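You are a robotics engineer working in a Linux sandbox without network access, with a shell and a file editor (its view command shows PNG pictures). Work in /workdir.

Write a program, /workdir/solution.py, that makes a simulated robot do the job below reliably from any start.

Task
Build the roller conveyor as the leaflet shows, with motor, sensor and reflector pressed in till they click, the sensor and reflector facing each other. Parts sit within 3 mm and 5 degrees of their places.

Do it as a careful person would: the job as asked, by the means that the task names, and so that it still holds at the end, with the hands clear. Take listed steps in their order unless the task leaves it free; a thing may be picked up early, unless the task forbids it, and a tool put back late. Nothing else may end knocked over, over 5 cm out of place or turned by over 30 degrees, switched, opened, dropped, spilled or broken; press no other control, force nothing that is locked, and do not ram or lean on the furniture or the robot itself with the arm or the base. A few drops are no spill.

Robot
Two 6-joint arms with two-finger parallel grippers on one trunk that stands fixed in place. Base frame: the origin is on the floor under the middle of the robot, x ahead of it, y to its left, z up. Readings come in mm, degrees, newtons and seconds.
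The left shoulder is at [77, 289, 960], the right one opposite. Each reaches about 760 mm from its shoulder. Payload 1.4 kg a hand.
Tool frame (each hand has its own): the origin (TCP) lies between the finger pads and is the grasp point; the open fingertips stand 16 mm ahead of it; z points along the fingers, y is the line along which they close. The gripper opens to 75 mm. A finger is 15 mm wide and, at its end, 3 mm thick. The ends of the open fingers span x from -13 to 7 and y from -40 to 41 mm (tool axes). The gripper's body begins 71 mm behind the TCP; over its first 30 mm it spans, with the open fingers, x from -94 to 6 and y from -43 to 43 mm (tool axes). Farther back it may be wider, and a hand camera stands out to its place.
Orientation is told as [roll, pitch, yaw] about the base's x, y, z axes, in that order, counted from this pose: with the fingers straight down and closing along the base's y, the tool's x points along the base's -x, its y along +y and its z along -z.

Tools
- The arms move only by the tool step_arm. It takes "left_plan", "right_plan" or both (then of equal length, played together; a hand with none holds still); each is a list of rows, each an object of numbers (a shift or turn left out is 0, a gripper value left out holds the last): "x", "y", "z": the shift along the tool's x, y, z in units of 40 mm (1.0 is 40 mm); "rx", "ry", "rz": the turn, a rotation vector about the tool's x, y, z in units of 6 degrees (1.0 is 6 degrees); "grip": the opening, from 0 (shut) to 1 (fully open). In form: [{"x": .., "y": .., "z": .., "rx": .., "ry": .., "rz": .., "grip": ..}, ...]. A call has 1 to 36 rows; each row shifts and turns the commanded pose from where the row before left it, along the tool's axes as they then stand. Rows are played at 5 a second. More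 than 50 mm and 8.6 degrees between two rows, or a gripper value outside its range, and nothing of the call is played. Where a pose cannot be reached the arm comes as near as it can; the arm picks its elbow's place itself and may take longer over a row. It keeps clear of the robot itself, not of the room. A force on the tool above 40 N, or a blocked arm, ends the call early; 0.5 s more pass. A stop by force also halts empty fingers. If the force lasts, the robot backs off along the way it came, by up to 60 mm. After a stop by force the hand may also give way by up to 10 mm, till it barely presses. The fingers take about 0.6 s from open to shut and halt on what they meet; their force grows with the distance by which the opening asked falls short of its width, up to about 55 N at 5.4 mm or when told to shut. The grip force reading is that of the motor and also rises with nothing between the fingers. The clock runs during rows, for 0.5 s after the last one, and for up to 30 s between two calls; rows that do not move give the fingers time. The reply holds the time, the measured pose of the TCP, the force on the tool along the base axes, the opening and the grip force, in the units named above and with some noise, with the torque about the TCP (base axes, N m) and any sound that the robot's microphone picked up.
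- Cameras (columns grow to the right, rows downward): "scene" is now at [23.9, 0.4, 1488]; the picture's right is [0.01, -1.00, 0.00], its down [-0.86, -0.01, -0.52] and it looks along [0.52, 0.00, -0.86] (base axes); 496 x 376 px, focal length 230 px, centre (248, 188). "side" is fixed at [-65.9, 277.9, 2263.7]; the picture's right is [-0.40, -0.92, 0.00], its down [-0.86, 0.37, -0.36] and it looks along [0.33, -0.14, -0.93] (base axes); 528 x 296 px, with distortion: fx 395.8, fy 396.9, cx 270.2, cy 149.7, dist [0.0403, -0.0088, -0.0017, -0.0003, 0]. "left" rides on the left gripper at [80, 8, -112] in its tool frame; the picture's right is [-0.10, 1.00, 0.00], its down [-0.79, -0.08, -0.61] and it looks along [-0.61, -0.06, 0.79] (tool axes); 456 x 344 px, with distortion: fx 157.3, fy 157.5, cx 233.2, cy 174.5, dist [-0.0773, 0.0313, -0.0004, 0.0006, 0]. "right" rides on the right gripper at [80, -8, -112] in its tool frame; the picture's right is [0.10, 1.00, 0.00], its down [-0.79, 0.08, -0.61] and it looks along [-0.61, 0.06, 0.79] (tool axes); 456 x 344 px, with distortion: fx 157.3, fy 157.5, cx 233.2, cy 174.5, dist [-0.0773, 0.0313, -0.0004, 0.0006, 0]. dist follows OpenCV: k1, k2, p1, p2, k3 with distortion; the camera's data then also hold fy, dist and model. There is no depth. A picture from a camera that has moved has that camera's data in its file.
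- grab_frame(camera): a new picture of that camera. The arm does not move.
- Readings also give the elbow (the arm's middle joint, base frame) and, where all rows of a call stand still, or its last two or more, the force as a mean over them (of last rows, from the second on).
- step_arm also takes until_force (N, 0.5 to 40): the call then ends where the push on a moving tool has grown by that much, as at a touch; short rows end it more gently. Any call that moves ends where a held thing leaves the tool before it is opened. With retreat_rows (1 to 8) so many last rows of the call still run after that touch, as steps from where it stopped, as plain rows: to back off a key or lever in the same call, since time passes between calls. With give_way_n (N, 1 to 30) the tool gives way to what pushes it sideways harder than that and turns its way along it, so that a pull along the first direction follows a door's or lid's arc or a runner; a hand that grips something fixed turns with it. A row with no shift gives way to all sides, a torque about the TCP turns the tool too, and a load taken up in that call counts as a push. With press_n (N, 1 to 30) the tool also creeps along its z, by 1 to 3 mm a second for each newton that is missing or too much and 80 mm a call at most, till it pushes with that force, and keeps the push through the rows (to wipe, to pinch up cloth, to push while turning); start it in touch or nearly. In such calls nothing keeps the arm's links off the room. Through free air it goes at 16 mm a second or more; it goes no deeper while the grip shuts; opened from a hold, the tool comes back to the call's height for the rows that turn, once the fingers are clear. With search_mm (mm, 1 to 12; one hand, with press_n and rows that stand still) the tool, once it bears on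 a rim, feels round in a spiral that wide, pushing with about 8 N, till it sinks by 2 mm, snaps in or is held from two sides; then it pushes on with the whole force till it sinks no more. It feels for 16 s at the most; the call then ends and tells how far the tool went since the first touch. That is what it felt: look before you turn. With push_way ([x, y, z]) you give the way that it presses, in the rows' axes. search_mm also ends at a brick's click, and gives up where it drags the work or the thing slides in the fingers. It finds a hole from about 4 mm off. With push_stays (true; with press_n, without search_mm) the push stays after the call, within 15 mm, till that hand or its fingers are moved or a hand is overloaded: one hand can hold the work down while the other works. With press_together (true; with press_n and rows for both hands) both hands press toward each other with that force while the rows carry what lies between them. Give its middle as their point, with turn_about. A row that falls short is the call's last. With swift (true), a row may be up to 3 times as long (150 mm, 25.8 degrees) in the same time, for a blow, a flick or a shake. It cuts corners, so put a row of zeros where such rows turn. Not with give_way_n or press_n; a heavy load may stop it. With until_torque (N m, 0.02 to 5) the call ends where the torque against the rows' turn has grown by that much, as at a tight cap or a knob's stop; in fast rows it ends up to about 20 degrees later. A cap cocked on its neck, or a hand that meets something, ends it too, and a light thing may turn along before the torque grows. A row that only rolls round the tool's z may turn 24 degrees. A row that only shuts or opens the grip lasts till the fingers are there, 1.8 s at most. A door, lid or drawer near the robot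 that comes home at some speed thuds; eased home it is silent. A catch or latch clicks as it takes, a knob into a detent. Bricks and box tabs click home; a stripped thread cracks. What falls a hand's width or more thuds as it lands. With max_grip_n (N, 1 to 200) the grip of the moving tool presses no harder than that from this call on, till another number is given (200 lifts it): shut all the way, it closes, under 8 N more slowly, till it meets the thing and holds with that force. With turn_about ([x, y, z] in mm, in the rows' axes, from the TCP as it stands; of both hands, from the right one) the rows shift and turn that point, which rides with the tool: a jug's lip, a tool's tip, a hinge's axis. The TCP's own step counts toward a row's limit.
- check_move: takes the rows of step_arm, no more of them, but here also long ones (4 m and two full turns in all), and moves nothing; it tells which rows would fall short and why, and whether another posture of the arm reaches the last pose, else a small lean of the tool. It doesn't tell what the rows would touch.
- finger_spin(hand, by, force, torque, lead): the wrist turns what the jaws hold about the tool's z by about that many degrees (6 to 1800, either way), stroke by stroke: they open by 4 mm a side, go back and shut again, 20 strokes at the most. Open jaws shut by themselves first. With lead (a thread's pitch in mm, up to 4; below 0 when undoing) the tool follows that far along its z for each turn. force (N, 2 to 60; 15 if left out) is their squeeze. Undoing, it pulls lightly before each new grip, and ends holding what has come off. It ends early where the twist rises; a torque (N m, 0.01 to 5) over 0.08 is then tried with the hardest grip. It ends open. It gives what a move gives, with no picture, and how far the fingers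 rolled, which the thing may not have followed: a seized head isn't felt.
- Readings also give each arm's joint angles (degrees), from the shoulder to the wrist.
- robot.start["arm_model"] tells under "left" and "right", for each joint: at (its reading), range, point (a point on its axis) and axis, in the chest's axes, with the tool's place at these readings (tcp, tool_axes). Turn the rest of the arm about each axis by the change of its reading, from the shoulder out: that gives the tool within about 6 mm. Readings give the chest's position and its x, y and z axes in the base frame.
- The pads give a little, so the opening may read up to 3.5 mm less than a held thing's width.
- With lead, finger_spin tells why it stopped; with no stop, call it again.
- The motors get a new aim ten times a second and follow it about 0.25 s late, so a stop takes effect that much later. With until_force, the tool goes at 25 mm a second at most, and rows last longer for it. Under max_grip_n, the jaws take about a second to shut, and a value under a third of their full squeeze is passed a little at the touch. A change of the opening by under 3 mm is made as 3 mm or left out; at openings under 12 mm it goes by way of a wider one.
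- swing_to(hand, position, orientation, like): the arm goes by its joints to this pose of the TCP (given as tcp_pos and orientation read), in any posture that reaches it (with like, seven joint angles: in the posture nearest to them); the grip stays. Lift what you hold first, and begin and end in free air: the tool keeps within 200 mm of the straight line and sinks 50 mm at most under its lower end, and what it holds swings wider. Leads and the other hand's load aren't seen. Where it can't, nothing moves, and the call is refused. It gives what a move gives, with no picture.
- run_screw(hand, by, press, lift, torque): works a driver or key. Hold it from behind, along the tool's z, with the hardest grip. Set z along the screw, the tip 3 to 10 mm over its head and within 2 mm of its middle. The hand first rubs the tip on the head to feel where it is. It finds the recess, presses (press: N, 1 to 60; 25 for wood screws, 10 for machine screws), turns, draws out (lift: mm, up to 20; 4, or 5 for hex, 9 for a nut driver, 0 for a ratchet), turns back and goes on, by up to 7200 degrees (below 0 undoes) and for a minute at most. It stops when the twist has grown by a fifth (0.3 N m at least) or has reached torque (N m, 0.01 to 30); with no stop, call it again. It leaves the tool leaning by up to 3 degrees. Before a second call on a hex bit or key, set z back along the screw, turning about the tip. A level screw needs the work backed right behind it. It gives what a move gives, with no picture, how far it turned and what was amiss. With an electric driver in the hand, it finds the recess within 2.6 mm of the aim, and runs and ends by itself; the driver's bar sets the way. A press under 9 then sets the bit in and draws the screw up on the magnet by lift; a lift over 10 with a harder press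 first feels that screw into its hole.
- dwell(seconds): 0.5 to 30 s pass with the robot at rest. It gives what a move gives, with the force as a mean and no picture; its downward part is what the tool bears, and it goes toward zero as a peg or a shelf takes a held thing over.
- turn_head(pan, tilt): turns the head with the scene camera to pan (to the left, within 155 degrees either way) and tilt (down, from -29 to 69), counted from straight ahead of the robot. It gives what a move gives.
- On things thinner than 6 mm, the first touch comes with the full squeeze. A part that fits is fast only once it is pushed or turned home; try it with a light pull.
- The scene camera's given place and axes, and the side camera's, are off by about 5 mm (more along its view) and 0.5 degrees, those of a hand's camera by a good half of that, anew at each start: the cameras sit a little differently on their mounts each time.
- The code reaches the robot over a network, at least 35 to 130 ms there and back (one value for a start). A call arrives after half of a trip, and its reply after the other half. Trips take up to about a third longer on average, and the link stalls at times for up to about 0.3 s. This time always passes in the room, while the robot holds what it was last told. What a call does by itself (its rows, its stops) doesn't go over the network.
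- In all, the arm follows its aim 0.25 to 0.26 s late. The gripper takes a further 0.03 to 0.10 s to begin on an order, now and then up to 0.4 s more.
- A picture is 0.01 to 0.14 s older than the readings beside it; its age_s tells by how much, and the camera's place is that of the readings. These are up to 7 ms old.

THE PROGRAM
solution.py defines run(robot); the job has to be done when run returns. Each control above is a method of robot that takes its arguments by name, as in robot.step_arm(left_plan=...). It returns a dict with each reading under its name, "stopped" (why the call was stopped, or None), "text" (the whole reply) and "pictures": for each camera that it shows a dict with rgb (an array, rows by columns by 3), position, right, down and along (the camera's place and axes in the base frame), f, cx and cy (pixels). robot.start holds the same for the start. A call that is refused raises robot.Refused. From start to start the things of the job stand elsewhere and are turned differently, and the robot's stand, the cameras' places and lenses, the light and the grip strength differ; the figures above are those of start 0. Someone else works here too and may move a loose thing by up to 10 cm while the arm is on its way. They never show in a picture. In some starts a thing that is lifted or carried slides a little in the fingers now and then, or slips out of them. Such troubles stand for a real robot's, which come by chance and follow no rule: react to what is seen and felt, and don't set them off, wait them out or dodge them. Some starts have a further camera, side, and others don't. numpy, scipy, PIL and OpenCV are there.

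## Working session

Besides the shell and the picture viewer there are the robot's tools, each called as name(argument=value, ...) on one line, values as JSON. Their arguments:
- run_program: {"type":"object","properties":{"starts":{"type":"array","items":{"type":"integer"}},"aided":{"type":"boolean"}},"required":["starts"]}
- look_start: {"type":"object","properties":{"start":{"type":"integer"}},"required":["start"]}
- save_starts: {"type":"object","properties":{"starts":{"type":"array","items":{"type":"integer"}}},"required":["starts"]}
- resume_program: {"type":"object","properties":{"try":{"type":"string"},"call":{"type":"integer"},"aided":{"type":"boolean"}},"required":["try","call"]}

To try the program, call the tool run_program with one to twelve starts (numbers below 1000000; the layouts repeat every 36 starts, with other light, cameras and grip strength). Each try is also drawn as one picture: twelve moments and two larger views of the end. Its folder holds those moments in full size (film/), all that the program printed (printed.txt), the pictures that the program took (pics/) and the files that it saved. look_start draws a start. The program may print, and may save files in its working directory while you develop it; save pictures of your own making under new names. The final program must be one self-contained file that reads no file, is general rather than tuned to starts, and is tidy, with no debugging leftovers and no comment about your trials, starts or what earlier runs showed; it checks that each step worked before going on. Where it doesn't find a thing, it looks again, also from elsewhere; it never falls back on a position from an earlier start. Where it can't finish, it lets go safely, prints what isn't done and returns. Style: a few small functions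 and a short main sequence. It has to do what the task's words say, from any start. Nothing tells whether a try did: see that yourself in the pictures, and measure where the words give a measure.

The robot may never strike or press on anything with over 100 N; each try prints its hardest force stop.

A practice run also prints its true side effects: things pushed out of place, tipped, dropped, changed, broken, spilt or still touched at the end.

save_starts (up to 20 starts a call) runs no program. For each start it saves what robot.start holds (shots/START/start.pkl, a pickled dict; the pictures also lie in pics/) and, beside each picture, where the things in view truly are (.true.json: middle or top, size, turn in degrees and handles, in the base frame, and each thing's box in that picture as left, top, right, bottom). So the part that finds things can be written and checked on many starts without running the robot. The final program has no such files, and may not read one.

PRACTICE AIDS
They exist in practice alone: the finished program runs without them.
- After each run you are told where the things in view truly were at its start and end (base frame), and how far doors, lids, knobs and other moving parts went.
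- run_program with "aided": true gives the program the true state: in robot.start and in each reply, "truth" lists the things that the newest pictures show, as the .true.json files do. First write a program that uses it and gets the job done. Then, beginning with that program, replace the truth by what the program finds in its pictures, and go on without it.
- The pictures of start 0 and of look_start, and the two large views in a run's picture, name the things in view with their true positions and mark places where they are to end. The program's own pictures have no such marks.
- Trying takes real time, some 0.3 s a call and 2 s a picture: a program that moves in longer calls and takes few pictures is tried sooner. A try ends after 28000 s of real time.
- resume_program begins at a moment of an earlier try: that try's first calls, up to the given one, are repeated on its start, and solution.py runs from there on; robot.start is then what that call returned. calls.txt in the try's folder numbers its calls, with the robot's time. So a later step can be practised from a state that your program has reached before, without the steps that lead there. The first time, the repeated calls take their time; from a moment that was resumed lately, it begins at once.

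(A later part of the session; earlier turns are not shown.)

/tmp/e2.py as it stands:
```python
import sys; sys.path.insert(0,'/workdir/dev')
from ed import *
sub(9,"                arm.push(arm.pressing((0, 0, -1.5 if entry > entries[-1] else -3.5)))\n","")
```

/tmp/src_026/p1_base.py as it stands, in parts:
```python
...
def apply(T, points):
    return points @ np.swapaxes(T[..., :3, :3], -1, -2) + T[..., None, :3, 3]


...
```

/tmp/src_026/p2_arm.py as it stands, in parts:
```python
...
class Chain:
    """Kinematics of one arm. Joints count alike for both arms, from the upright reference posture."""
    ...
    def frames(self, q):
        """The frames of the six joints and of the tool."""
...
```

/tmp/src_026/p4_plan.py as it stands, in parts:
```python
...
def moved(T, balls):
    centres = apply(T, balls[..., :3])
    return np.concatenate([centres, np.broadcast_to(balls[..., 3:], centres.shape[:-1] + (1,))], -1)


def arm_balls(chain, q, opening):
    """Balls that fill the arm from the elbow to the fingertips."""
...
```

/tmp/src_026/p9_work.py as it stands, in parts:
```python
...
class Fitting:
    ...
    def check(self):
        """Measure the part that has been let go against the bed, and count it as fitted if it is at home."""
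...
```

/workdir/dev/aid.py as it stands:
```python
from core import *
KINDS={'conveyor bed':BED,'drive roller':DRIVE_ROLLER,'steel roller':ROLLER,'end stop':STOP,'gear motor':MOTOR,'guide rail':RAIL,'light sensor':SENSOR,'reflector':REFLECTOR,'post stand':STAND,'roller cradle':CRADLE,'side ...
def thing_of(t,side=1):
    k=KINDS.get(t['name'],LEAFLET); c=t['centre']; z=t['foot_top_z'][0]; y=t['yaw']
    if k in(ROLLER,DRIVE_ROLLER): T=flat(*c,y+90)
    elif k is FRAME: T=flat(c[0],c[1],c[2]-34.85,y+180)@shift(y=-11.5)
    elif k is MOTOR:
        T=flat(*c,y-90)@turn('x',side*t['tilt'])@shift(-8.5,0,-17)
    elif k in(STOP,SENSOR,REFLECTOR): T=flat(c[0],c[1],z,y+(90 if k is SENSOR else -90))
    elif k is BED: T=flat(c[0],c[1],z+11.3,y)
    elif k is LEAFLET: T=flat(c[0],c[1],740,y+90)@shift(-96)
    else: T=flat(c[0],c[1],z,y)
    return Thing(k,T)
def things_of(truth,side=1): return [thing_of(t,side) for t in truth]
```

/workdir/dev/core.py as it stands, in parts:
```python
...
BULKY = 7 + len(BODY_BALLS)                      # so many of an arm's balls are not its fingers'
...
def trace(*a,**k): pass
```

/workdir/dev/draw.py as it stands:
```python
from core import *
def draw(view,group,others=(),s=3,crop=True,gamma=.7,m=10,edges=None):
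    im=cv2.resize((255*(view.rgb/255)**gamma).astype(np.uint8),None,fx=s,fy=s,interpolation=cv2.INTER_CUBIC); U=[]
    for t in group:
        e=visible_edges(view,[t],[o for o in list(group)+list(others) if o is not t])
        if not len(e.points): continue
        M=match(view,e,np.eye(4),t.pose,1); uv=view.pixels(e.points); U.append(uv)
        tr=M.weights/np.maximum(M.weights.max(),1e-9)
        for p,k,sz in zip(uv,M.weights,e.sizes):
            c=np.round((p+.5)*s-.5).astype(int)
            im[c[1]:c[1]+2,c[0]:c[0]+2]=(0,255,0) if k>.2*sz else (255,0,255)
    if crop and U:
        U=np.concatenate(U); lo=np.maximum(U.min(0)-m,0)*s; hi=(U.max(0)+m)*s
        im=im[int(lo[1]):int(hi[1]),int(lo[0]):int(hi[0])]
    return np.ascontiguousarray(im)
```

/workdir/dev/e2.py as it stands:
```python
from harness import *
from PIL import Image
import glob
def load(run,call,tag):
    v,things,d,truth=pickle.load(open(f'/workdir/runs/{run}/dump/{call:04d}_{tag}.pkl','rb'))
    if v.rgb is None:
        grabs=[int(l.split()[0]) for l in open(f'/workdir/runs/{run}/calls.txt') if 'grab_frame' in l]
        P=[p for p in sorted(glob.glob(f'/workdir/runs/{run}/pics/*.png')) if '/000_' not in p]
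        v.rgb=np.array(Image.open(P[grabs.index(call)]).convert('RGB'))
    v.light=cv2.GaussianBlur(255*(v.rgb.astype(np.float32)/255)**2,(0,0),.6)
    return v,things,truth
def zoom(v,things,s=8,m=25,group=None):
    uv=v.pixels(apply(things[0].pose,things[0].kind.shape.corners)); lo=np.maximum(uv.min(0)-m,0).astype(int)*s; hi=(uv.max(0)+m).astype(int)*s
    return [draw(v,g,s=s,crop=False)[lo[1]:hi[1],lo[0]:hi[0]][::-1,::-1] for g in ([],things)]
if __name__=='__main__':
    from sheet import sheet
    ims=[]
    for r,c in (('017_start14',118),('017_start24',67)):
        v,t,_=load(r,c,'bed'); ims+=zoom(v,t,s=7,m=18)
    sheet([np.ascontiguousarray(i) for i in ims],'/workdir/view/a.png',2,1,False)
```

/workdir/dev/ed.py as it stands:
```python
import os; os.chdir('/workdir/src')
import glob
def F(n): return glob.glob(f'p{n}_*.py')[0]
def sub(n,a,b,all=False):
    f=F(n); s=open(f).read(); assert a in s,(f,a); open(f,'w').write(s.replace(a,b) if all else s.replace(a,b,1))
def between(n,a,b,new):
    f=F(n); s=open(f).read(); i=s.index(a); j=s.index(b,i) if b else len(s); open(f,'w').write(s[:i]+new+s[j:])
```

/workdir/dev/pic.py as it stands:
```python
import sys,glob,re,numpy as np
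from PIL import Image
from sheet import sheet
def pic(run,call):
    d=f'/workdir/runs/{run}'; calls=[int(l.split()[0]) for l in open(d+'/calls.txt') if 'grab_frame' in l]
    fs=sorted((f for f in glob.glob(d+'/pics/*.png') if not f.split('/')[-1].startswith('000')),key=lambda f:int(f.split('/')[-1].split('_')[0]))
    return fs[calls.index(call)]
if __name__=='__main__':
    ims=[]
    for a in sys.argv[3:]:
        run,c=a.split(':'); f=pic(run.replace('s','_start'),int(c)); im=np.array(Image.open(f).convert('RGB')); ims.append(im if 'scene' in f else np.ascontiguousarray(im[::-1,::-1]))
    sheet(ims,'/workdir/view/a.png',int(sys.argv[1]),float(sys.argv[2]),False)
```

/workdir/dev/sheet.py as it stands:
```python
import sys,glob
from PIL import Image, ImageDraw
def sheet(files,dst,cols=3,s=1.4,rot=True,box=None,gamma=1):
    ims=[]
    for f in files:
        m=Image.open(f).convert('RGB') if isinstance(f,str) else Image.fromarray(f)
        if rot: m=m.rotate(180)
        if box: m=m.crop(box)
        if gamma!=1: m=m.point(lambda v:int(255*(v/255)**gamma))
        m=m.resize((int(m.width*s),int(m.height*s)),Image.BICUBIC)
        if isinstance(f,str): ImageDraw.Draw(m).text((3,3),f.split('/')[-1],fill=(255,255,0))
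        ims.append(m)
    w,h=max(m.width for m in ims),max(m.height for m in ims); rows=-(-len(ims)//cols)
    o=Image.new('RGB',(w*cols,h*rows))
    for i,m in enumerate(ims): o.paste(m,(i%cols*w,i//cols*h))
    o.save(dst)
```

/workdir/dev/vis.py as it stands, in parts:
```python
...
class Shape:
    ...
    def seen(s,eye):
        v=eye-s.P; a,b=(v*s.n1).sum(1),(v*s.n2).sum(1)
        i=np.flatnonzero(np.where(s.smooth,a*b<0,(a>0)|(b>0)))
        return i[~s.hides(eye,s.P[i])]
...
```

View /workdir/view/a.png

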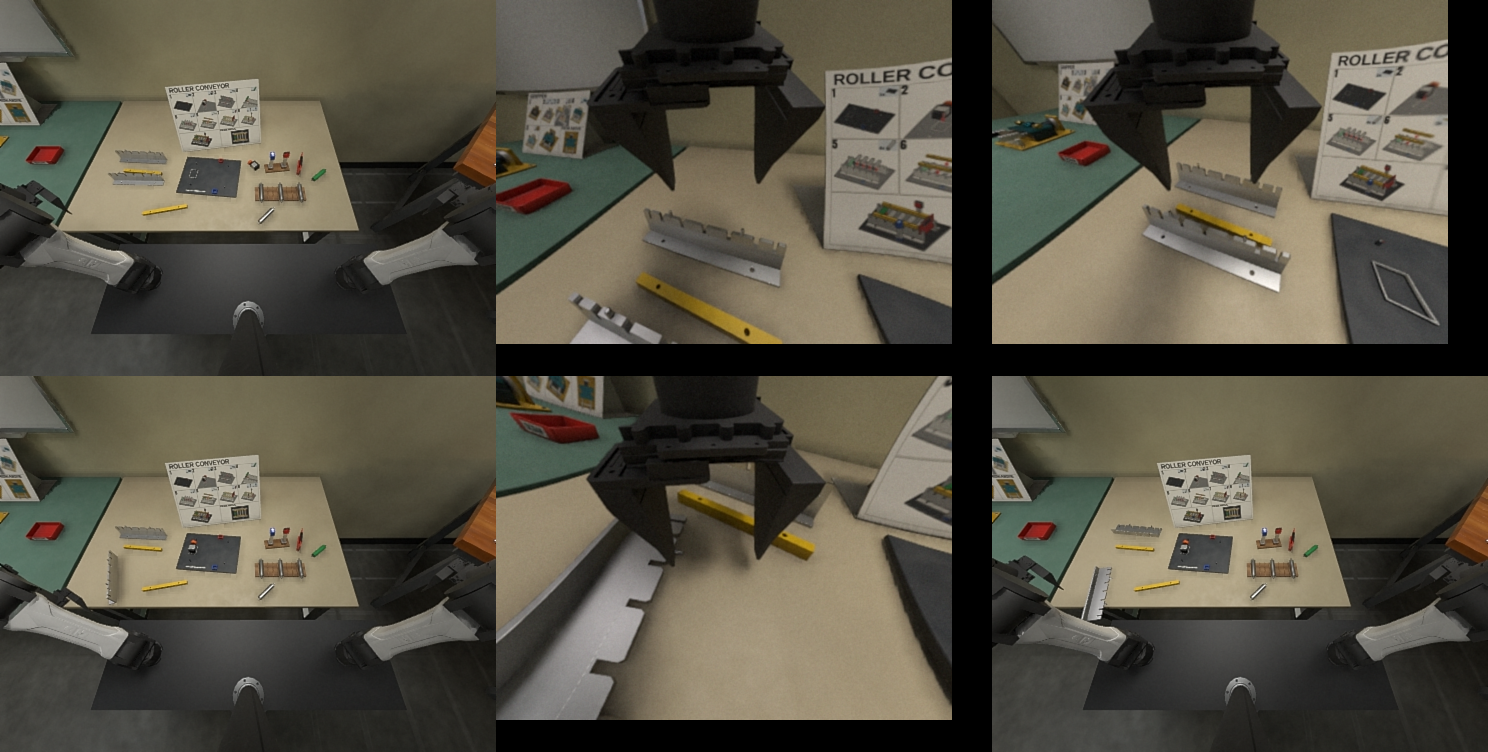

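```bash
cd /workdir/runs; awk '$1>=149&&$1<=160 && $2=="l"' 026_start4/trace.txt | sed 's/bias.*F/F/' | cut -c1-130; awk '$1>=149&&$1<=159' 026_start4/notes.txt | grep -E "EVENT|press|sunk" | cut -c1-250; sed -n '153,156p' 026_start4/calls.txt | cut -c1-200; python3 - <<'E'
import glob,re
for f in sorted(glob.glob('/workdir/runs/02[346]*/trace.txt')):
    big=[]
    for l in open(f):
        p=l.split()
        if len(p)>20 and p[3]=='q':
            b=list(map(float,p[18:24]))
            if max(map(abs,b))>3.2: big.append(f'{p[0]}{p[1]}:{max(b,key=abs):.0f}')
    if big: print(f.split('/')[-2],len(big),big[:6])
E
```

```text
149 l 9 q -23.14 69.60 -31.84 -26.10 37.97 -68.53 lag -0.22 2.17 -0.95 2.01 -0.56 0.95 F [-5.5, 4.3, 3.9] w 55.4
150 l 6 q -23.14 70.07 -32.52 -25.80 37.84 -68.47 lag 0.01 1.81 1.56 -1.80 -3.16 0.26 F [1.5, -0.3, 5.4] w 55.4
152 l 6 q -23.14 70.34 -32.26 -26.65 37.75 -68.16 lag 0.01 4.50 1.57 -3.45 -9.39 0.47 F [-5.6, 2.3, 13.5] w 55.4
153 l 6 q -23.14 70.63 -32.33 -26.98 37.59 -67.76 lag 0.01 6.20 2.65 -5.89 -13.92 0.50 F [-2.8, 1.8, 19.3] w 55.4
154 l 6 q -23.14 70.85 -32.36 -27.39 37.59 -67.34 lag 0.01 8.08 3.34 -7.83 -18.65 0.70 F [-3.1, 0.0, 23.5] w 55.4
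155 l 2 q -23.14 70.85 -32.34 -27.42 37.60 -67.36 lag 0.00 0.00 -0.03 0.03 -0.00 0.01 F [-1.7, -0.9, 22.0] w 55.4
156 l 2 q -23.14 71.17 -32.99 -27.63 37.56 -69.14 lag 0.00 -0.33 0.63 0.24 0.03 1.80 F [0.3, -0.5, 22.9] w 65.0
157 l 7 q -21.43 66.97 -29.48 -29.82 31.67 -71.69 lag -1.71 -3.22 -4.28 8.83 5.90 2.55 F [6.9, -2.4, 10.1] w 65.0
160 l 36 q 65.92 30.26 6.38 -24.59 7.40 -6.38 lag -4.66 -19.49 -7.70 9.80 -3.23 2.21 F [2.4, 5.3, -0.1] w 65.5
151 322s sunk 2.13 2.69
152 324s press 12 [0.9 0.1 -0.8 -0.7 -0.2 -0.1]
153 326s press 18 [0.9 -0.4 -3.4 -0.9 -0.5 0.3]
154 327s EVENT step_arm [left hand out of reach, approached as far as the arm can: row 3 (row 3: the arm would meet the other arm; short by 6.0 mm and 1.0 degrees) heard: snap]
153 325.6 s step_arm
154 326.8 s step_arm
155 327.8 s step_arm
156 328.9 s step_arm
023_start0 2 ['382r:-3', '383r:-3']
024_start1 22 ['197l:-9', '198l:-9', '199l:-9', '201l:-9', '203l:-8', '204l:-8']
024_start10 2 ['623r:-3', '625r:-3']
024_start6 4 ['369r:-4', '370r:-4', '371r:-4', '372r:-4']
026_start11 27 ['726r:-3', '728r:-4', '730r:-4', '732r:-4', '734r:-4', '735r:-4']
026_start14 17 ['236l:-3', '238l:-3', '240l:-3', '242l:-3', '244l:-3', '246l:-3']
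026_start15 11 ['204r:-4', '412l:-4', '724l:-3', '726l:-3', '728l:-3', '730l:-3']
026_start4 7 ['165l:-17', '171l:-13', '172l:-13', '176l:-17', '179l:-15', '181l:-14']
```

```bash
cd /workdir/dev; cat > k2.py <<'E'
import pickle,glob,re
from aid import *
d=pickle.load(open('../shots/0/start.pkl','rb')); CH={h[0]:Chain(d,h) for h in('left','right')}
def full(h,q,w):
    c=CH[h]; up=moved(c.frames(q)[1],np.array([(0,0,z,55.) for z in(90,180,264)]))
    return np.r_[up,arm_balls(c,q[None],np.array([w]))[0]]
def name(i): return 'upper' if i<3 else 'fore' if i<8 else 'wrist' if i<10 else 'cam' if BULKY-1<=i<BULKY+2 else 'body' if i<BULKY+3 else 'finger'
rows=[]
for f in sorted(glob.glob('/workdir/runs/02[46]*/trace.txt')):
    ev={int(l.split()[0]) for l in open(f.replace('trace','notes')) if 'meet the other' in l}
    S={}
    for l in open(f):
        p=l.split()
        if len(p)>20 and p[3]=='q':
            q=np.array(p[4:10],float); a=q+np.array(p[11:17],float); S[p[1]]=(a,float(p[-1]))
            if len(S)==2 and norm(S['l'][0][0]-60)>10 and norm(S['r'][0][0]+60)>10:
                A,B=full('l',*S['l']),full('r',*S['r']); D=norm(A[:,None,:3]-B[None,:,:3],axis=2)-A[:,3:]-B[:,3]
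                i,j=np.unravel_index(D.argmin(),D.shape); rows.append((D.min(),f.split('/')[-2],p[0],name(i),name(j),int(p[0]) in ev))
print([(round(r[0]),)+r[1:5] for r in rows if r[5]])
ok=sorted(r for r in rows if not r[5]); seen=set()
for r in ok:
    k=(r[1],int(r[2])//40)
    if k not in seen and len(seen)<14: seen.add(k); print(round(r[0]),*r[1:5],end=' | ')
print(np.percentile([r[0] for r in ok],[5,25,50]))
E
python k2.py; python - <<'E'
import pickle
d=pickle.load(open('/workdir/shots/0/start.pkl','rb')); print(d['arm_model']['left']['range'])
E
```

```text
[(32, '026_start1', '122', 'finger', 'fore'), (38, '026_start4', '154', 'fore', 'body')]
5 026_start23 715 body wrist | 16 024_start5 702 upper wrist | 17 026_start14 970 finger body | 25 026_start14 951 finger body | 28 024_start10 668 wrist finger | 28 026_start14 528 body body | 32 026_start2 675 finger cam | 32 026_start14 822 body wrist | 34 024_start9 520 fore body | 35 026_start6 661 body wrist | 35 024_start10 637 body fore | 35 026_start14 332 body finger | 35 024_start9 519 fore body | 36 026_start9 573 fore body | [45.01943814 55.9242018  64.55091527]
[[-148.0, 173.0], [-88.0, 118.0], [0.0, 0.0], [2.0, 175.0], [-88.0, 88.0], [2.0, 178.0], [-118.0, 118.0]]
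```

```bash
cd /workdir/runs; f(){ awk -v a=$2 -v b=$3 '$1>=a&&$1<=b' 026_start$1/notes.txt | grep -vE "^[0-9]+ [0-9]+s (view|nudge|twins|$5)" | sed 's/^\([0-9]*\) [0-9]*s /\1 /' | cut -c1-${4:-125}; }; f 8 196 250 110 'xx' | grep -vE "^(2[2-4][0-9]) bed" ; echo; f 11 580 650 110 'refresh|close' | grep -v " bed "
```

```text
196 check True 0.68 418.21 [0.2 0.4 0.2 0.3 0.1 0.2] true [1.0 58.0 34.7] err [-1.0 -0.5 0.1]
196 STEP 2 side frame
199 refresh side frame 1.00 0.93 2.30 off [-16.4 6.8 -3.2]
199 take side frame 0.72 left 6 26.00
201 refresh side frame 0.89 0.58 263.46 off [-17.5 25.2 0.7]
201 refresh guide rail 0.88 1.26 1.17 off [-17.0 4.6 -0.5]
201 refresh guide rail 0.90 1.18 2.63 off [-17.2 3.8 0.1]
201 TROUBLE the side frame is not where it was
207 follow 1.09 0.97 off [-10.2 6.5 -0.6]
209 refresh side frame 0.92 0.63 3.74 off [-17.3 24.0 -2.6]
209 refresh guide rail 0.80 0.96 1.72 off [-17.1 5.3 -1.6]
209 take side frame 0.47 left 5 26.00
211 refresh side frame 0.82 0.52 3.16 off [-17.6 25.5 -0.3]
211 refresh guide rail 1.00 1.36 0.95 off [-16.9 5.7 -0.9]
213 close 30 0.67 232.04 [-0.8 0.3 0.3 -0.0 -0.1 -0.0]
213 close 30 0.61 467.42 [-0.4 -0.1 0.2 0.0 -0.0 -0.0]
215 close 0 0.60 205.26 [-0.6 -0.2 0.1 0.1 -0.1 -0.1]
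215 close 0 0.60 643.23 [-0.1 -0.1 0.5 0.0 -0.1 -0.0]
216 gripped 5.80 6 [0.4 0.4 1.0 0.1 -0.2 0.1]
218 load 0.50 147.36 [0.7 -0.0 3.0 -0.1 -0.3 0.0] 5.80
220 watch 4.06 325.39 90.29
224 load 0.53 321.57 [0.2 -0.0 -0.5 0.0 0.9 -0.2] 5.80
224 both [-0.9 -6.2 42.2 -1.6 0.5 0.4] true [19.2 -51.7 76.7] err [-18.5 -0.5 0.0]
234 aimed [0.8 0.0 2.3 0.3 1.2 0.2] [0.4 -0.2 1.0] 5
235 dipped 12.60 [-0.2 -1.7 12.7 1.2 -0.5 -0.4]
238 rubbed 12.60 [-2.3 -0.6 12.6 1.8 0.0 -0.2]
240 watch 7.22 325.37 90.88
243 load 0.52 319.48 [-1.5 0.1 0.6 -0.2 0.5 -0.1] 5.80
243 both [-3.6 -5.0 42.7 1.4 0.7 -0.1] true [23.2 -51.8 77.7] err [-20.0 0.2 0.1]

580 check True 0.82 221.99 [0.0 0.3 1.2 -0.2 0.1 -0.1] true [-0.0 -46.2 65.7] err [0.5 -0.3 0.4]
580 STEP 10 end stop
584 take end stop 0.43 right 4 31.00
591 gripped 11.20 11 [1.0 0.7 -0.5 -0.0 -0.0 0.1]
593 load 0.78 113.11 [0.4 0.1 -0.4 -0.0 0.0 -0.0] 11.20
595 watch 7.81 316.68 112.41
598 load 0.44 160.72 [-0.2 -0.7 -0.7 0.3 1.0 0.2] 10.80
598 both [-8.2 2.5 51.2 0.9 2.2 -0.1] true [108.0 6.6 86.7] err [-0.0 0.7 20.8]
614 aimed [-0.7 -3.4 -4.1 -1.0 0.4 0.5] [0.2 0.3 1.0] 7
615 dipped 32 [8.5 -3.9 41.8 -1.0 -2.1 -0.3]
618 rubbed 32 [12.6 -5.2 40.8 -1.8 -3.2 0.0]
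620 watch 11.52 316.67 113.29
623 load 0.46 161.74 [4.9 0.1 1.6 -0.6 -3.3 0.2] 10.80
623 both [10.6 -4.7 40.7 -1.2 -6.4 -0.2] true [102.0 -4.9 73.7] err [-0.2 -2.0 23.1]
639 aimed [-2.1 -4.2 -1.8 -2.5 -1.1 -0.5] [0.2 0.3 1.0] 7
640 dipped 32 [7.0 -5.9 41.5 0.1 -3.4 0.5]
643 rubbed 32 [4.3 -4.0 41.2 0.3 -3.1 0.5]
645 watch 7.23 316.67 108.93
648 load 0.56 161.52 [2.3 -0.2 2.0 -0.4 -2.3 0.1] 10.80
648 both [-11.5 5.1 45.8 2.2 -2.2 0.1] true [110.7 14.4 76.7] err [-1.2 -1.3 25.3]
```

```bash
cd /workdir/dev; cat > e3.py <<'E'
from e2 import *
from sheet import sheet
ims=[]
for a in sys.argv[2:]:
    r,c,g=a.split(':'); v,t,_=load(r.replace('s','_start'),int(c),g); z=zoom(v,t[:1],s=3,m=22)[1]; k=min(380/z.shape[0],380/z.shape[1]); ims.append(cv2.resize(np.ascontiguousarray(z),None,fx=k,fy=k,interpolation=cv2.INTER_AREA))
sheet(ims,'/workdir/view/a.png',int(sys.argv[1]),1,False)
E
sed -i 's/^from e2/import sys\nfrom e2/' e3.py; python e3.py 3 026s11:593:load 026s11:598:load 026s11:598:both 026s8:213:close 026s8:218:load 026s8:224:both; python pic.py 2 1 026s8:199 026s8:201 >/dev/null; cp ../view/a.png ../view/b.png;  python e3.py 3 026s11:593:load 026s11:598:load 026s11:598:both 026s8:213:close 026s8:218:load 026s8:224:both
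```

```text
(no output)
```

View /workdir/view/a.png

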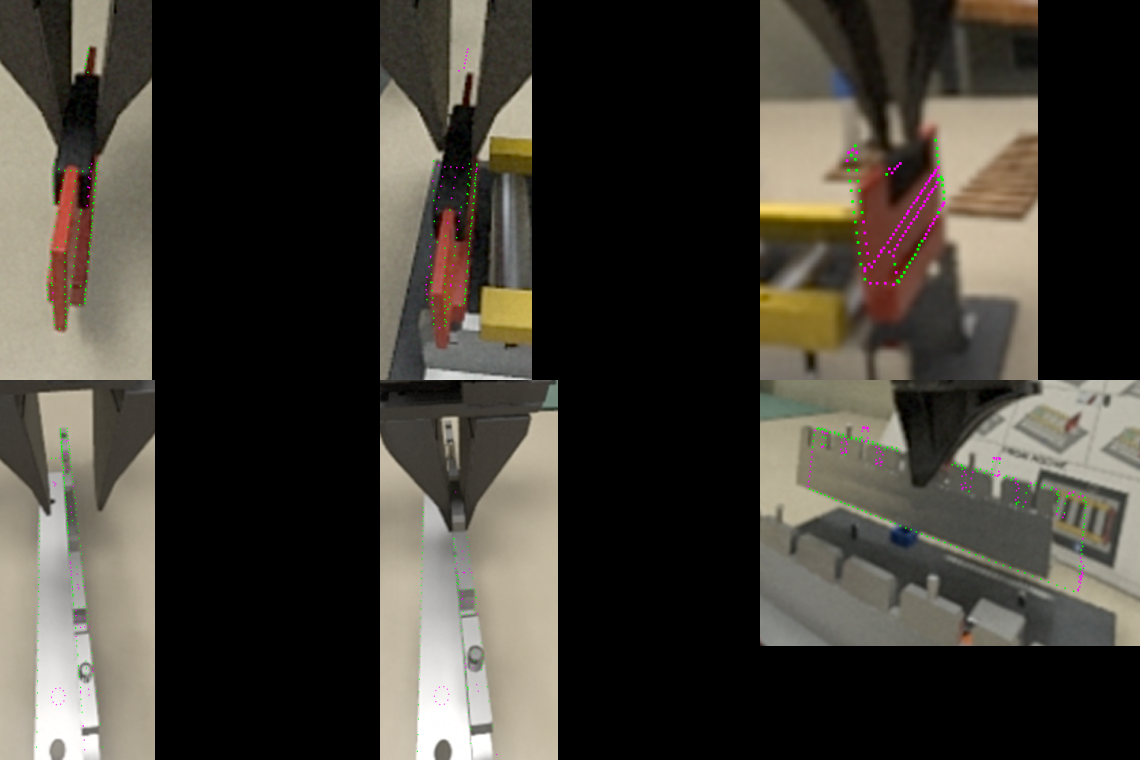

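```bash
cd /workdir/runs; f(){ awk -v a=$2 -v b=$3 '$1>=a&&$1<=b' 026_start$1/notes.txt | grep -vE "^[0-9]+ [0-9]+s (view|nudge|twins|$5)" | sed 's/^\([0-9]*\) [0-9]*s /\1 /' | cut -c1-${4:-125}; }; f 14 985 1001 110 'xx'; f 14 615 628 110 'refresh'; f 7 223 232 100 'xx';  f 9 581 603 200 'follow'; f 4 84 150 90 'bed|load|both|watch|press'; cd ../dev; python pic.py 3 1 026s8:201 026s14:994 026s14:999 026s7:226 026s9:584 026s9:589
```

```text
985 slid 1 [0.9 0.4 6.9 -5.0 5.5 1.2]
986 upright [0.3 0.6 -0.2 0.1 0.5 0.1]
988 bed [-0.2 -0.2 0.9 -0.2 0.5 0.2] true [39.0 86.4 52.7] err [0.9 1.3 0.2]
988 sunk 0.79 1.07
989 press 12 [2.3 1.9 -3.5 0.5 -0.6 -0.1]
990 EVENT step_arm [heard: snap stopped in row 6 (right hand): the arm was blocked; the commanded pose is now 
994 TROUBLE the bed is not where it was
999 follow 0.65 2.82 off [-0.1 -1.3 0.4]
1001 refresh reflector 0.54 0.20 105.89 off [79.0 2.7 -9.6]
1001 TROUBLE something has been moved
615 bed [2.3 10.3 15.2 0.5 -0.4 0.6] true [79.0 1.8 62.7] err [-0.5 1.0 0.6]
617 bed [1.9 11.6 17.6 0.4 -0.4 0.6] true [79.0 1.8 65.7] err [-0.4 0.7 0.3]
617 aimed [-0.5 -0.3 -0.7 -0.1 0.2 -0.3] [0.2 0.1 1.0] 4
618 dipped 15 [2.8 13.1 16.4 0.9 -0.2 0.7]
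619 bed [3.1 13.0 19.2 1.0 -0.4 0.6] true [79.0 2.8 67.7] err [-0.8 0.9 0.4]
621 bed [4.2 11.0 18.6 1.2 -0.8 1.4] true [79.9 4.8 64.7] err [-0.3 -0.0 1.9]
621 rubbed 15 [4.2 11.0 18.6 1.2 -0.8 1.4]
623 watch 3.24 257.45 79.76
625 bed [11.3 35.9 54.9 2.8 -3.0 2.8] true [76.7 10.7 109.7] err [-0.5 1.1 0.8]
626 load 0.67 102.13 [0.3 0.4 0.0 0.0 -2.7 -0.4] 20.70
626 both [11.4 36.5 54.8 2.8 -5.7 3.1] true [76.7 10.7 109.7] err [-0.8 0.9 1.0]
627 EVENT step_arm [stopped in row 11 (right hand): the force on the tool passed its limit at 40 N (the readin
627 TROUBLE the right arm was held up
223 check True 0.74 435.55 [0.2 -0.2 1.0 -0.5 -0.2 0.3] true [-0.0 58.0 34.7] err [0.0 -0.5 0.1]
223 STEP 2 side frame
226 refresh side frame 0.94 0.52 1.78 off [-1.6 8.1 0.4]
226 take side frame inf left 0 None
226 TROUBLE no way to grasp the side frame
229 follow 1.23 0.40 off [0.1 7.9 0.7]
231 refresh side frame 0.99 0.55 1.24 off [-1.0 8.0 1.2]
231 take side frame inf left 0 None
231 TROUBLE no way to grasp the side frame
581 check True 0.82 185.99 [0.3 -0.1 0.6 -0.5 0.0 -0.2] true [-0.5 46.5 65.7] err [0.4 -0.1 0.4]
581 STEP 9 guide rail
584 refresh guide rail 1.00 0.97 3.18 off [-3.5 2.0 -0.5]
584 take guide rail inf left 0 None
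584 TROUBLE no way to grasp the guide rail
591 refresh guide rail 0.92 1.04 0.88 off [-3.5 2.5 -0.8]
591 take guide rail inf left 0 None
591 TROUBLE no way to grasp the guide rail
598 refresh guide rail 1.00 1.20 1.89 off [-4.3 2.2 0.3]
598 take guide rail 27.38 left 79 54.00
601 refresh guide rail 1.00 1.12 1.95 off [-4.9 0.5 0.5]
602 EVENT step_arm [left hand out of reach, approached as far as the arm can: row 6 (row 6: the arm would meet the robot's body; short by 7.0 mm and 0.0 degrees)]
602 TROUBLE the left arm was held up
89 corner [-2.2 2.8 3.0 0.2] 0
93 aimed [-0.2 -0.3 0.6 -1.0 -0.3 0.0] [0.5 -0.2 1.0] 2
94 dipped 4.60 [-3.0 -3.4 5.7 -3.5 4.8 -0.0]
95 slid 1 [-0.4 1.6 2.9 -3.2 5.0 0.4]
96 upright [1.0 2.7 2.7 0.0 -0.5 0.1]
98 sunk 2.12 2.51
106 corner [-2.1 2.8 inf inf] 1
110 aimed [-0.6 -0.2 -1.3 -0.7 -0.2 0.2] [0.5 -0.2 1.0] 2
111 dipped 4.60 [4.8 -3.4 5.4 -3.7 -4.3 -0.2]
112 slid 1 [0.5 0.4 5.6 -3.8 -4.5 -0.2]
113 upright [-0.3 1.5 2.2 -0.6 0.1 0.2]
115 sunk 1.81 2.49
123 corner [-2.0 2.8 inf inf] 0
127 aimed [0.7 -0.0 1.8 0.8 -1.7 0.5] [0.5 -0.2 1.0] 2
128 dipped 4.60 [-2.4 -4.3 6.4 -5.6 5.8 -0.5]
129 slid 1 [0.6 1.2 5.6 -5.7 6.1 -0.4]
130 upright [2.1 0.3 4.6 -0.8 -0.2 -0.0]
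134 sunk 2.08 2.86
142 corner [-1.8 2.8 inf inf] 1
146 aimed [0.6 0.3 0.2 -0.2 -0.8 0.3] [0.5 -0.2 1.0] 2
147 dipped 4.60 [4.8 -2.5 6.4 -3.6 -3.7 -0.6]
148 slid 1 [1.8 0.9 5.2 -3.9 -3.7 -0.7]
149 upright [0.9 0.3 2.6 -0.4 0.3 -0.2]
```

View /workdir/view/a.png

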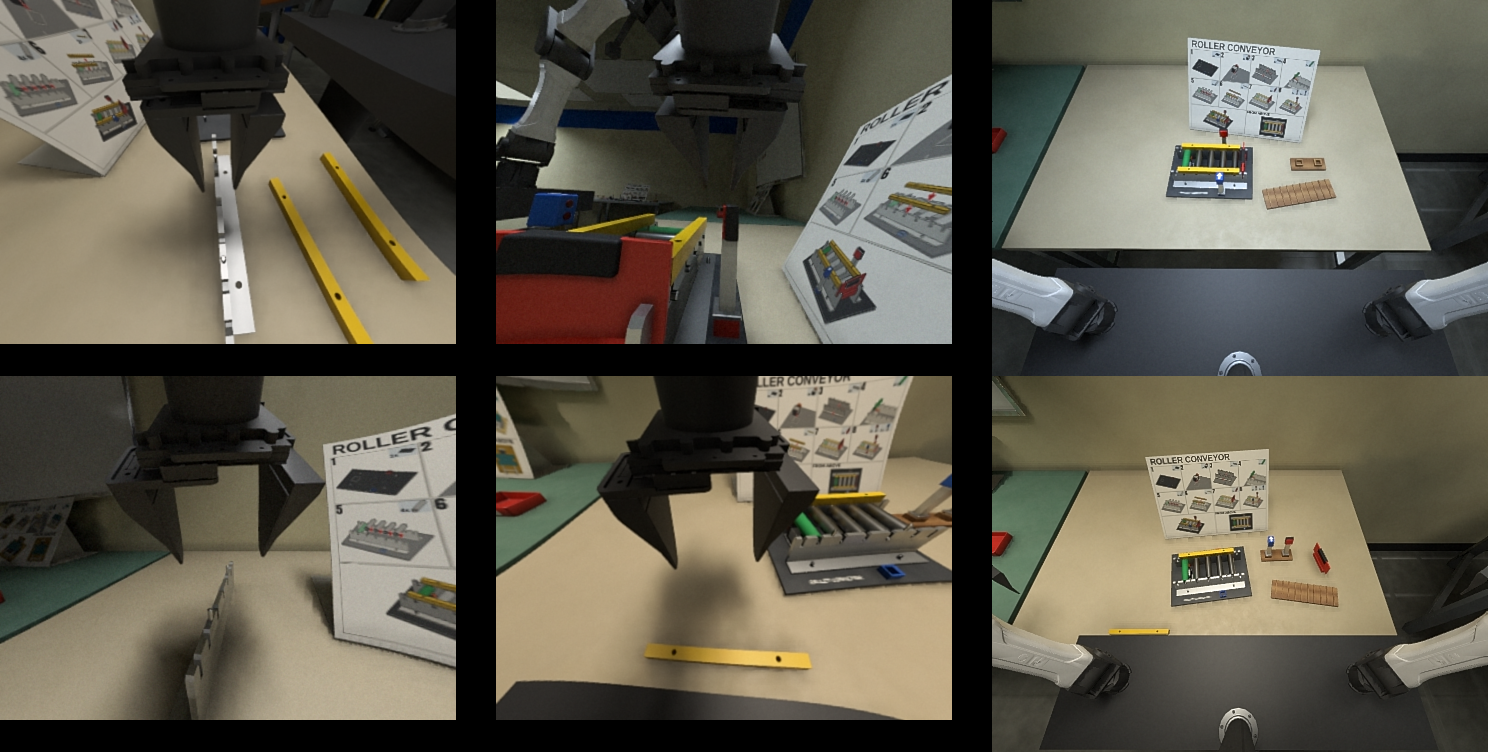

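```bash
cd /workdir/runs
awk '$1>=99&&$1<=101||$1>=116&&$1<=118' 026_start4/trace.txt | grep " l " | sed 's/q.*lag/lag/;s/bias.*F/F/' | cut -c1-100;  awk '$1>=99&&$1<=118' 026_start4/notes.txt | grep press | cut -c1-70; grep -E "^(62[2-7]) " 026_start14/trace.txt | cut -c1-150; grep -A13 "^627 " 026_start14/trace.txt | tail -13 | sed -n '1p;4p;8p;12,13p'; cat ../dev/probe.py ../dev/pr1.py
```

```text
99 l 6 lag -0.02 4.48 2.24 -3.49 -8.86 1.53 F [3.8, -1.9, 13.3] w 55.7
100 l 6 lag 0.05 6.26 2.79 -4.77 -13.59 1.66 F [4.4, -2.3, 19.7] w 55.4
101 l 6 lag 0.01 7.92 4.09 -7.04 -17.90 1.82 F [2.5, -0.7, 24.4] w 55.4
116 l 6 lag 0.07 4.34 2.20 -3.58 -9.28 1.20 F [1.0, -0.3, 12.5] w 55.4
117 l 6 lag 0.07 6.04 3.14 -5.67 -13.99 1.34 F [4.2, -3.2, 19.6] w 55.4
118 l 6 lag 0.10 8.15 3.41 -7.09 -18.51 1.66 F [-0.1, -1.0, 24.8] w 55.4
99 249s press 12 [-0.3 2.3 -0.5 -0.0 -0.3 -0.3]
100 251s press 18 [-0.2 1.7 -4.0 -0.1 -0.5 -0.5]
101 253s press 24 [-0.7 1.0 -6.8 -0.3 -0.2 -0.5]
116 272s press 12 [0.5 0.8 -0.6 -0.4 -0.8 -0.4]
117 274s press 18 [0.4 0.6 -2.9 -0.5 -0.7 -0.5]
118 275s press 24 [-0.0 0.1 -4.9 -0.8 -0.7 -0.6]
622 r 2 q 25.87 67.50 -49.90 -38.10 26.80 -30.00 lag 0.12 0.38 -0.66 -0.62 0.40 -0.02 bias 0.09 -0.12 -0.77 -0.80 0.51 -0.02 F [-8.6, -2.6, -1.2] w 20
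623 r 7 q 25.87 66.00 -55.80 -33.10 26.80 -30.00 lag 0.09 -0.45 -0.12 -0.29 0.51 -0.02 bias 0.09 -0.12 -0.77 -0.80 0.51 -0.02 F [-7.6, -3.5, -2.5] w 2
624 l 11 q -18.46 35.61 -20.63 -34.93 -32.91 -52.52 lag -0.63 1.31 -0.97 0.18 0.71 0.91 bias -0.12 0.09 -0.19 -0.43 -0.09 0.06 F [-5.9, 2.7, -1.9] w 7
627 r 11 q 25.71 75.44 -64.04 -25.39 32.15 -31.41 lag 0.80 3.10 -7.34 0.67 -3.72 0.95 bias 0.09 0.35 -0.23 -0.85 0.51 -0.02 F [-0.1, -0.9, -1.2] w 20.
[[ 26.   65.5 -55.9 -33.4  27.3 -30. ]
 [ 26.   69.7 -60.2 -30.1  28.1 -30. ]
 [ 26.   74.3 -67.7 -22.9  28.4 -29.3]
 [ 26.5  78.5 -71.4 -24.7  28.4 -30.5]]
628 r 2 q 25.68 74.85 -62.50 -27.03 31.92 -31.43 lag 0.03 0.59 -1.54 1.63 0.23 0.03 bias 0.00 0.00 0.00 0.00 0.00 0.00 F [8.1, 3.5, -0.9] w 20.7
from harness import *
def run(robot):
    cell=Cell(robot); rng=np.random.default_rng(START); out=[]
    for a in cell.arms: a.swing(a.model.solve(a.rest_pose()))
    arm=cell.arms[START%2]; sg=1-2*(START%2)
    home=flat(330,289*sg,960,0)@DOWN; arm.swing(arm.model.solve(home))
    while len(out)<330:
        T=flat(170,sg*rng.uniform(-150,520),rng.uniform(748,860),rng.uniform(-130,130))@turn('y',rng.uniform(-50,45))@turn('x',rng.normal(0,12))@DOWN
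        P=shift(np.arange(136,-1,-4.))@T; q=arm.model.solve(P)
        ok=np.isfinite(strain(arm.model,q))
        if not ok[:20].all(): continue
        n=ok.argmin() if not ok.all() else len(ok); P=P[:n]; q=q[:n]
        c=clearance(arm_balls(arm.model,q,np.full(n,75)),cell.things,0)
        if c[0]<25 or c[-1]>0: continue
        A=np.r_[[home],P]; st=[untwist(X)/np.repeat([40,np.radians(6)],3) for X in inv(A[:-1])@A[1:]]
        plan=[dict(zip(('x','y','z','rx','ry','rz'),s.tolist())) for s in st]
        try: t=robot.check_move(**{arm.side+'_plan':plan})['text']
        except robot.Refused as e: t='REF '+str(e)
        out.append((q,t))
    pickle.dump((out,robot.start),open('probe.pkl','wb'))
from harness import *
D=[]
for s in (6,9):
    out,start=pickle.load(open(f'../runs/025_start{s}/probe.pkl','rb')); ch=Chain(start,('left','right')[s%2])
    if s==6:
        for q,t in out[:3]: print(len(q),t[:420])
    for q,t in out:
        m=re.search(r"row (\d+)[^;]*?meet the robot",t); D.append((ch,q,int(m[1])-1 if m else None))
M=[Thing(MOUNT,shift(z=820))]
rows=[]
for ch,q,k in D:
    i=k if k is not None else len(q)-1
    B=arm_balls(ch,q[i][None],np.array([75]))[0]; c=clearance(B[:,None],M,0); j=c.argmin()
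    rows.append((k is not None,c[j],j,c[7+40],i))
R=np.array(rows,float); print(R[:,0].mean())
for j in np.unique(R[:,2]):
    a=R[(R[:,2]==j)&(R[:,0]>0)&(R[:,4]>0),1]; b=R[(R[:,2]==j)&(R[:,0]==0),1]
    print(int(j),BODY_BALLS[int(j)-7] if 7<=j<BULKY else '',len(a),np.percentile(a,[0,10,50,90,100]).round(0) if len(a) else '', 'free',len(b),np.percentile(b,[0,50]).round(0) if len(b) else '')
```

```bash
cd /workdir/dev; cat > pr2.py <<'E'
from harness import *
from scipy.optimize import least_squares
F=[];hit=[];txt=set()
for s in (6,9):
    out,start=pickle.load(open(f'../runs/025_start{s}/probe.pkl','rb')); ch=Chain(start,('left','right')[s%2])
    for q,t in out:
        m=re.search(r"row (\d+)[^;]*?meet the robot",t); k=int(m[1])-1 if m else None
        if k==0: continue
        F.append(ch.frames((q[k]+q[k-1])/2 if m else q[-1])); hit.append(bool(m))
F=np.array(F); hit=np.array(hit); print(len(F),hit.mean())
init=[(6,80,0,-112,20),(6,-30,-20,-80,30),(6,-30,20,-80,30),(6,-70,-20,-80,25),(6,-70,20,-80,25),(6,-40,0,-130,45),(6,0,-38,0,10),(6,0,38,0,10),(6,-30,-42,-40,20),(6,-30,42,-40,20),(6,0,0,-120,30),(4,0,0,0,45),(4,45,0,0,40),(2,240,0,60,45),(2,170,0,60,45)]
L=[b[0] for b in init]; x0=np.r_[np.array(init,float)[:,1:].ravel(),162,820,890]
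def gaps(x):
    B=x[:-3].reshape(-1,4); P=np.stack([apply(F[:,l],b[None,:3])[:,0] for l,b in zip(L,B)],1)
    d=np.stack([P[...,0]-x[-3],np.abs(P[...,1])-430,np.maximum(x[-2]-P[...,2],P[...,2]-x[-1])],-1)
    return norm(np.maximum(d,0),axis=-1)+np.minimum(d.max(-1),0)-B[:,3]
def res(x,t):
    g=gaps(x); m=g.min(1); m=m-t*np.log(np.exp(-(g-m[:,None])/t).sum(1))
    return np.r_[np.where(hit,m,np.minimum(m,0))/2,(x-x0)/np.r_[np.full(len(x)-3,25),3,3,3]]
x=x0
for t in (4,2,.5): x=least_squares(res,x,args=(t,),loss='soft_l1',max_nfev=40).x
g=gaps(x); m=g.min(1); j=g.argmin(1); print(np.percentile(m[hit],[0,2,10,50,90,98,100]).round(1),np.percentile(m[~hit],[0,5,50]).round(1),x[-3:].round())
for i,b in enumerate(x[:-3].reshape(-1,4)): print(L[i],b.round(),((j==i)&hit).sum(),m[(j==i)&hit].std().round(1) if ((j==i)&hit).any() else '')
E
python pr2.py; python - <<'E'
import pickle
out,start=pickle.load(open('/workdir/runs/025_start6/probe.pkl','rb')); print([t for q,t in out if 'meet' in t][0][:500])
E
```

```text
660 0.953030303030303
[-7.8 -4.8 -2.8 -0.   3.4  9.9 39.5] [-11.7  -2.5   6.2] [144. 801. 854.]
6 [  91.    1. -127.   26.] 46 6.0
6 [ -1. -55. -57.  26.] 95 2.1
6 [-81.  46. -66.  35.] 54 3.3
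6 [-77. -45. -62.  37.] 58 2.5
6 [-70.  20. -80.  25.] 0 
6 [ -40.   -0. -130.   45.] 0 
6 [ -3. -30.   7.  31.] 76 3.8
6 [-1. 34.  2. 30.] 93 4.6
6 [ -6. -39. -35.  35.] 61 6.5
6 [ -5.  49. -53.  33.] 141 2.3
6 [  16.   10. -118.   28.] 2 0.2
4 [-10.  12.  24.  51.] 3 0.3
4 [45.  0. -0. 40.] 0 
2 [240.   0.  60.  45.] 0 
2 [170.   0.  60.  45.] 0 
left hand would fall short: row 26, 27, 28, 29, 30, 31, 32, 33, 34, 35 (row 26: the arm would meet the robot's body; short by 4.0 mm and 0.0 degrees; no clear posture reaches the last pose from here)
```

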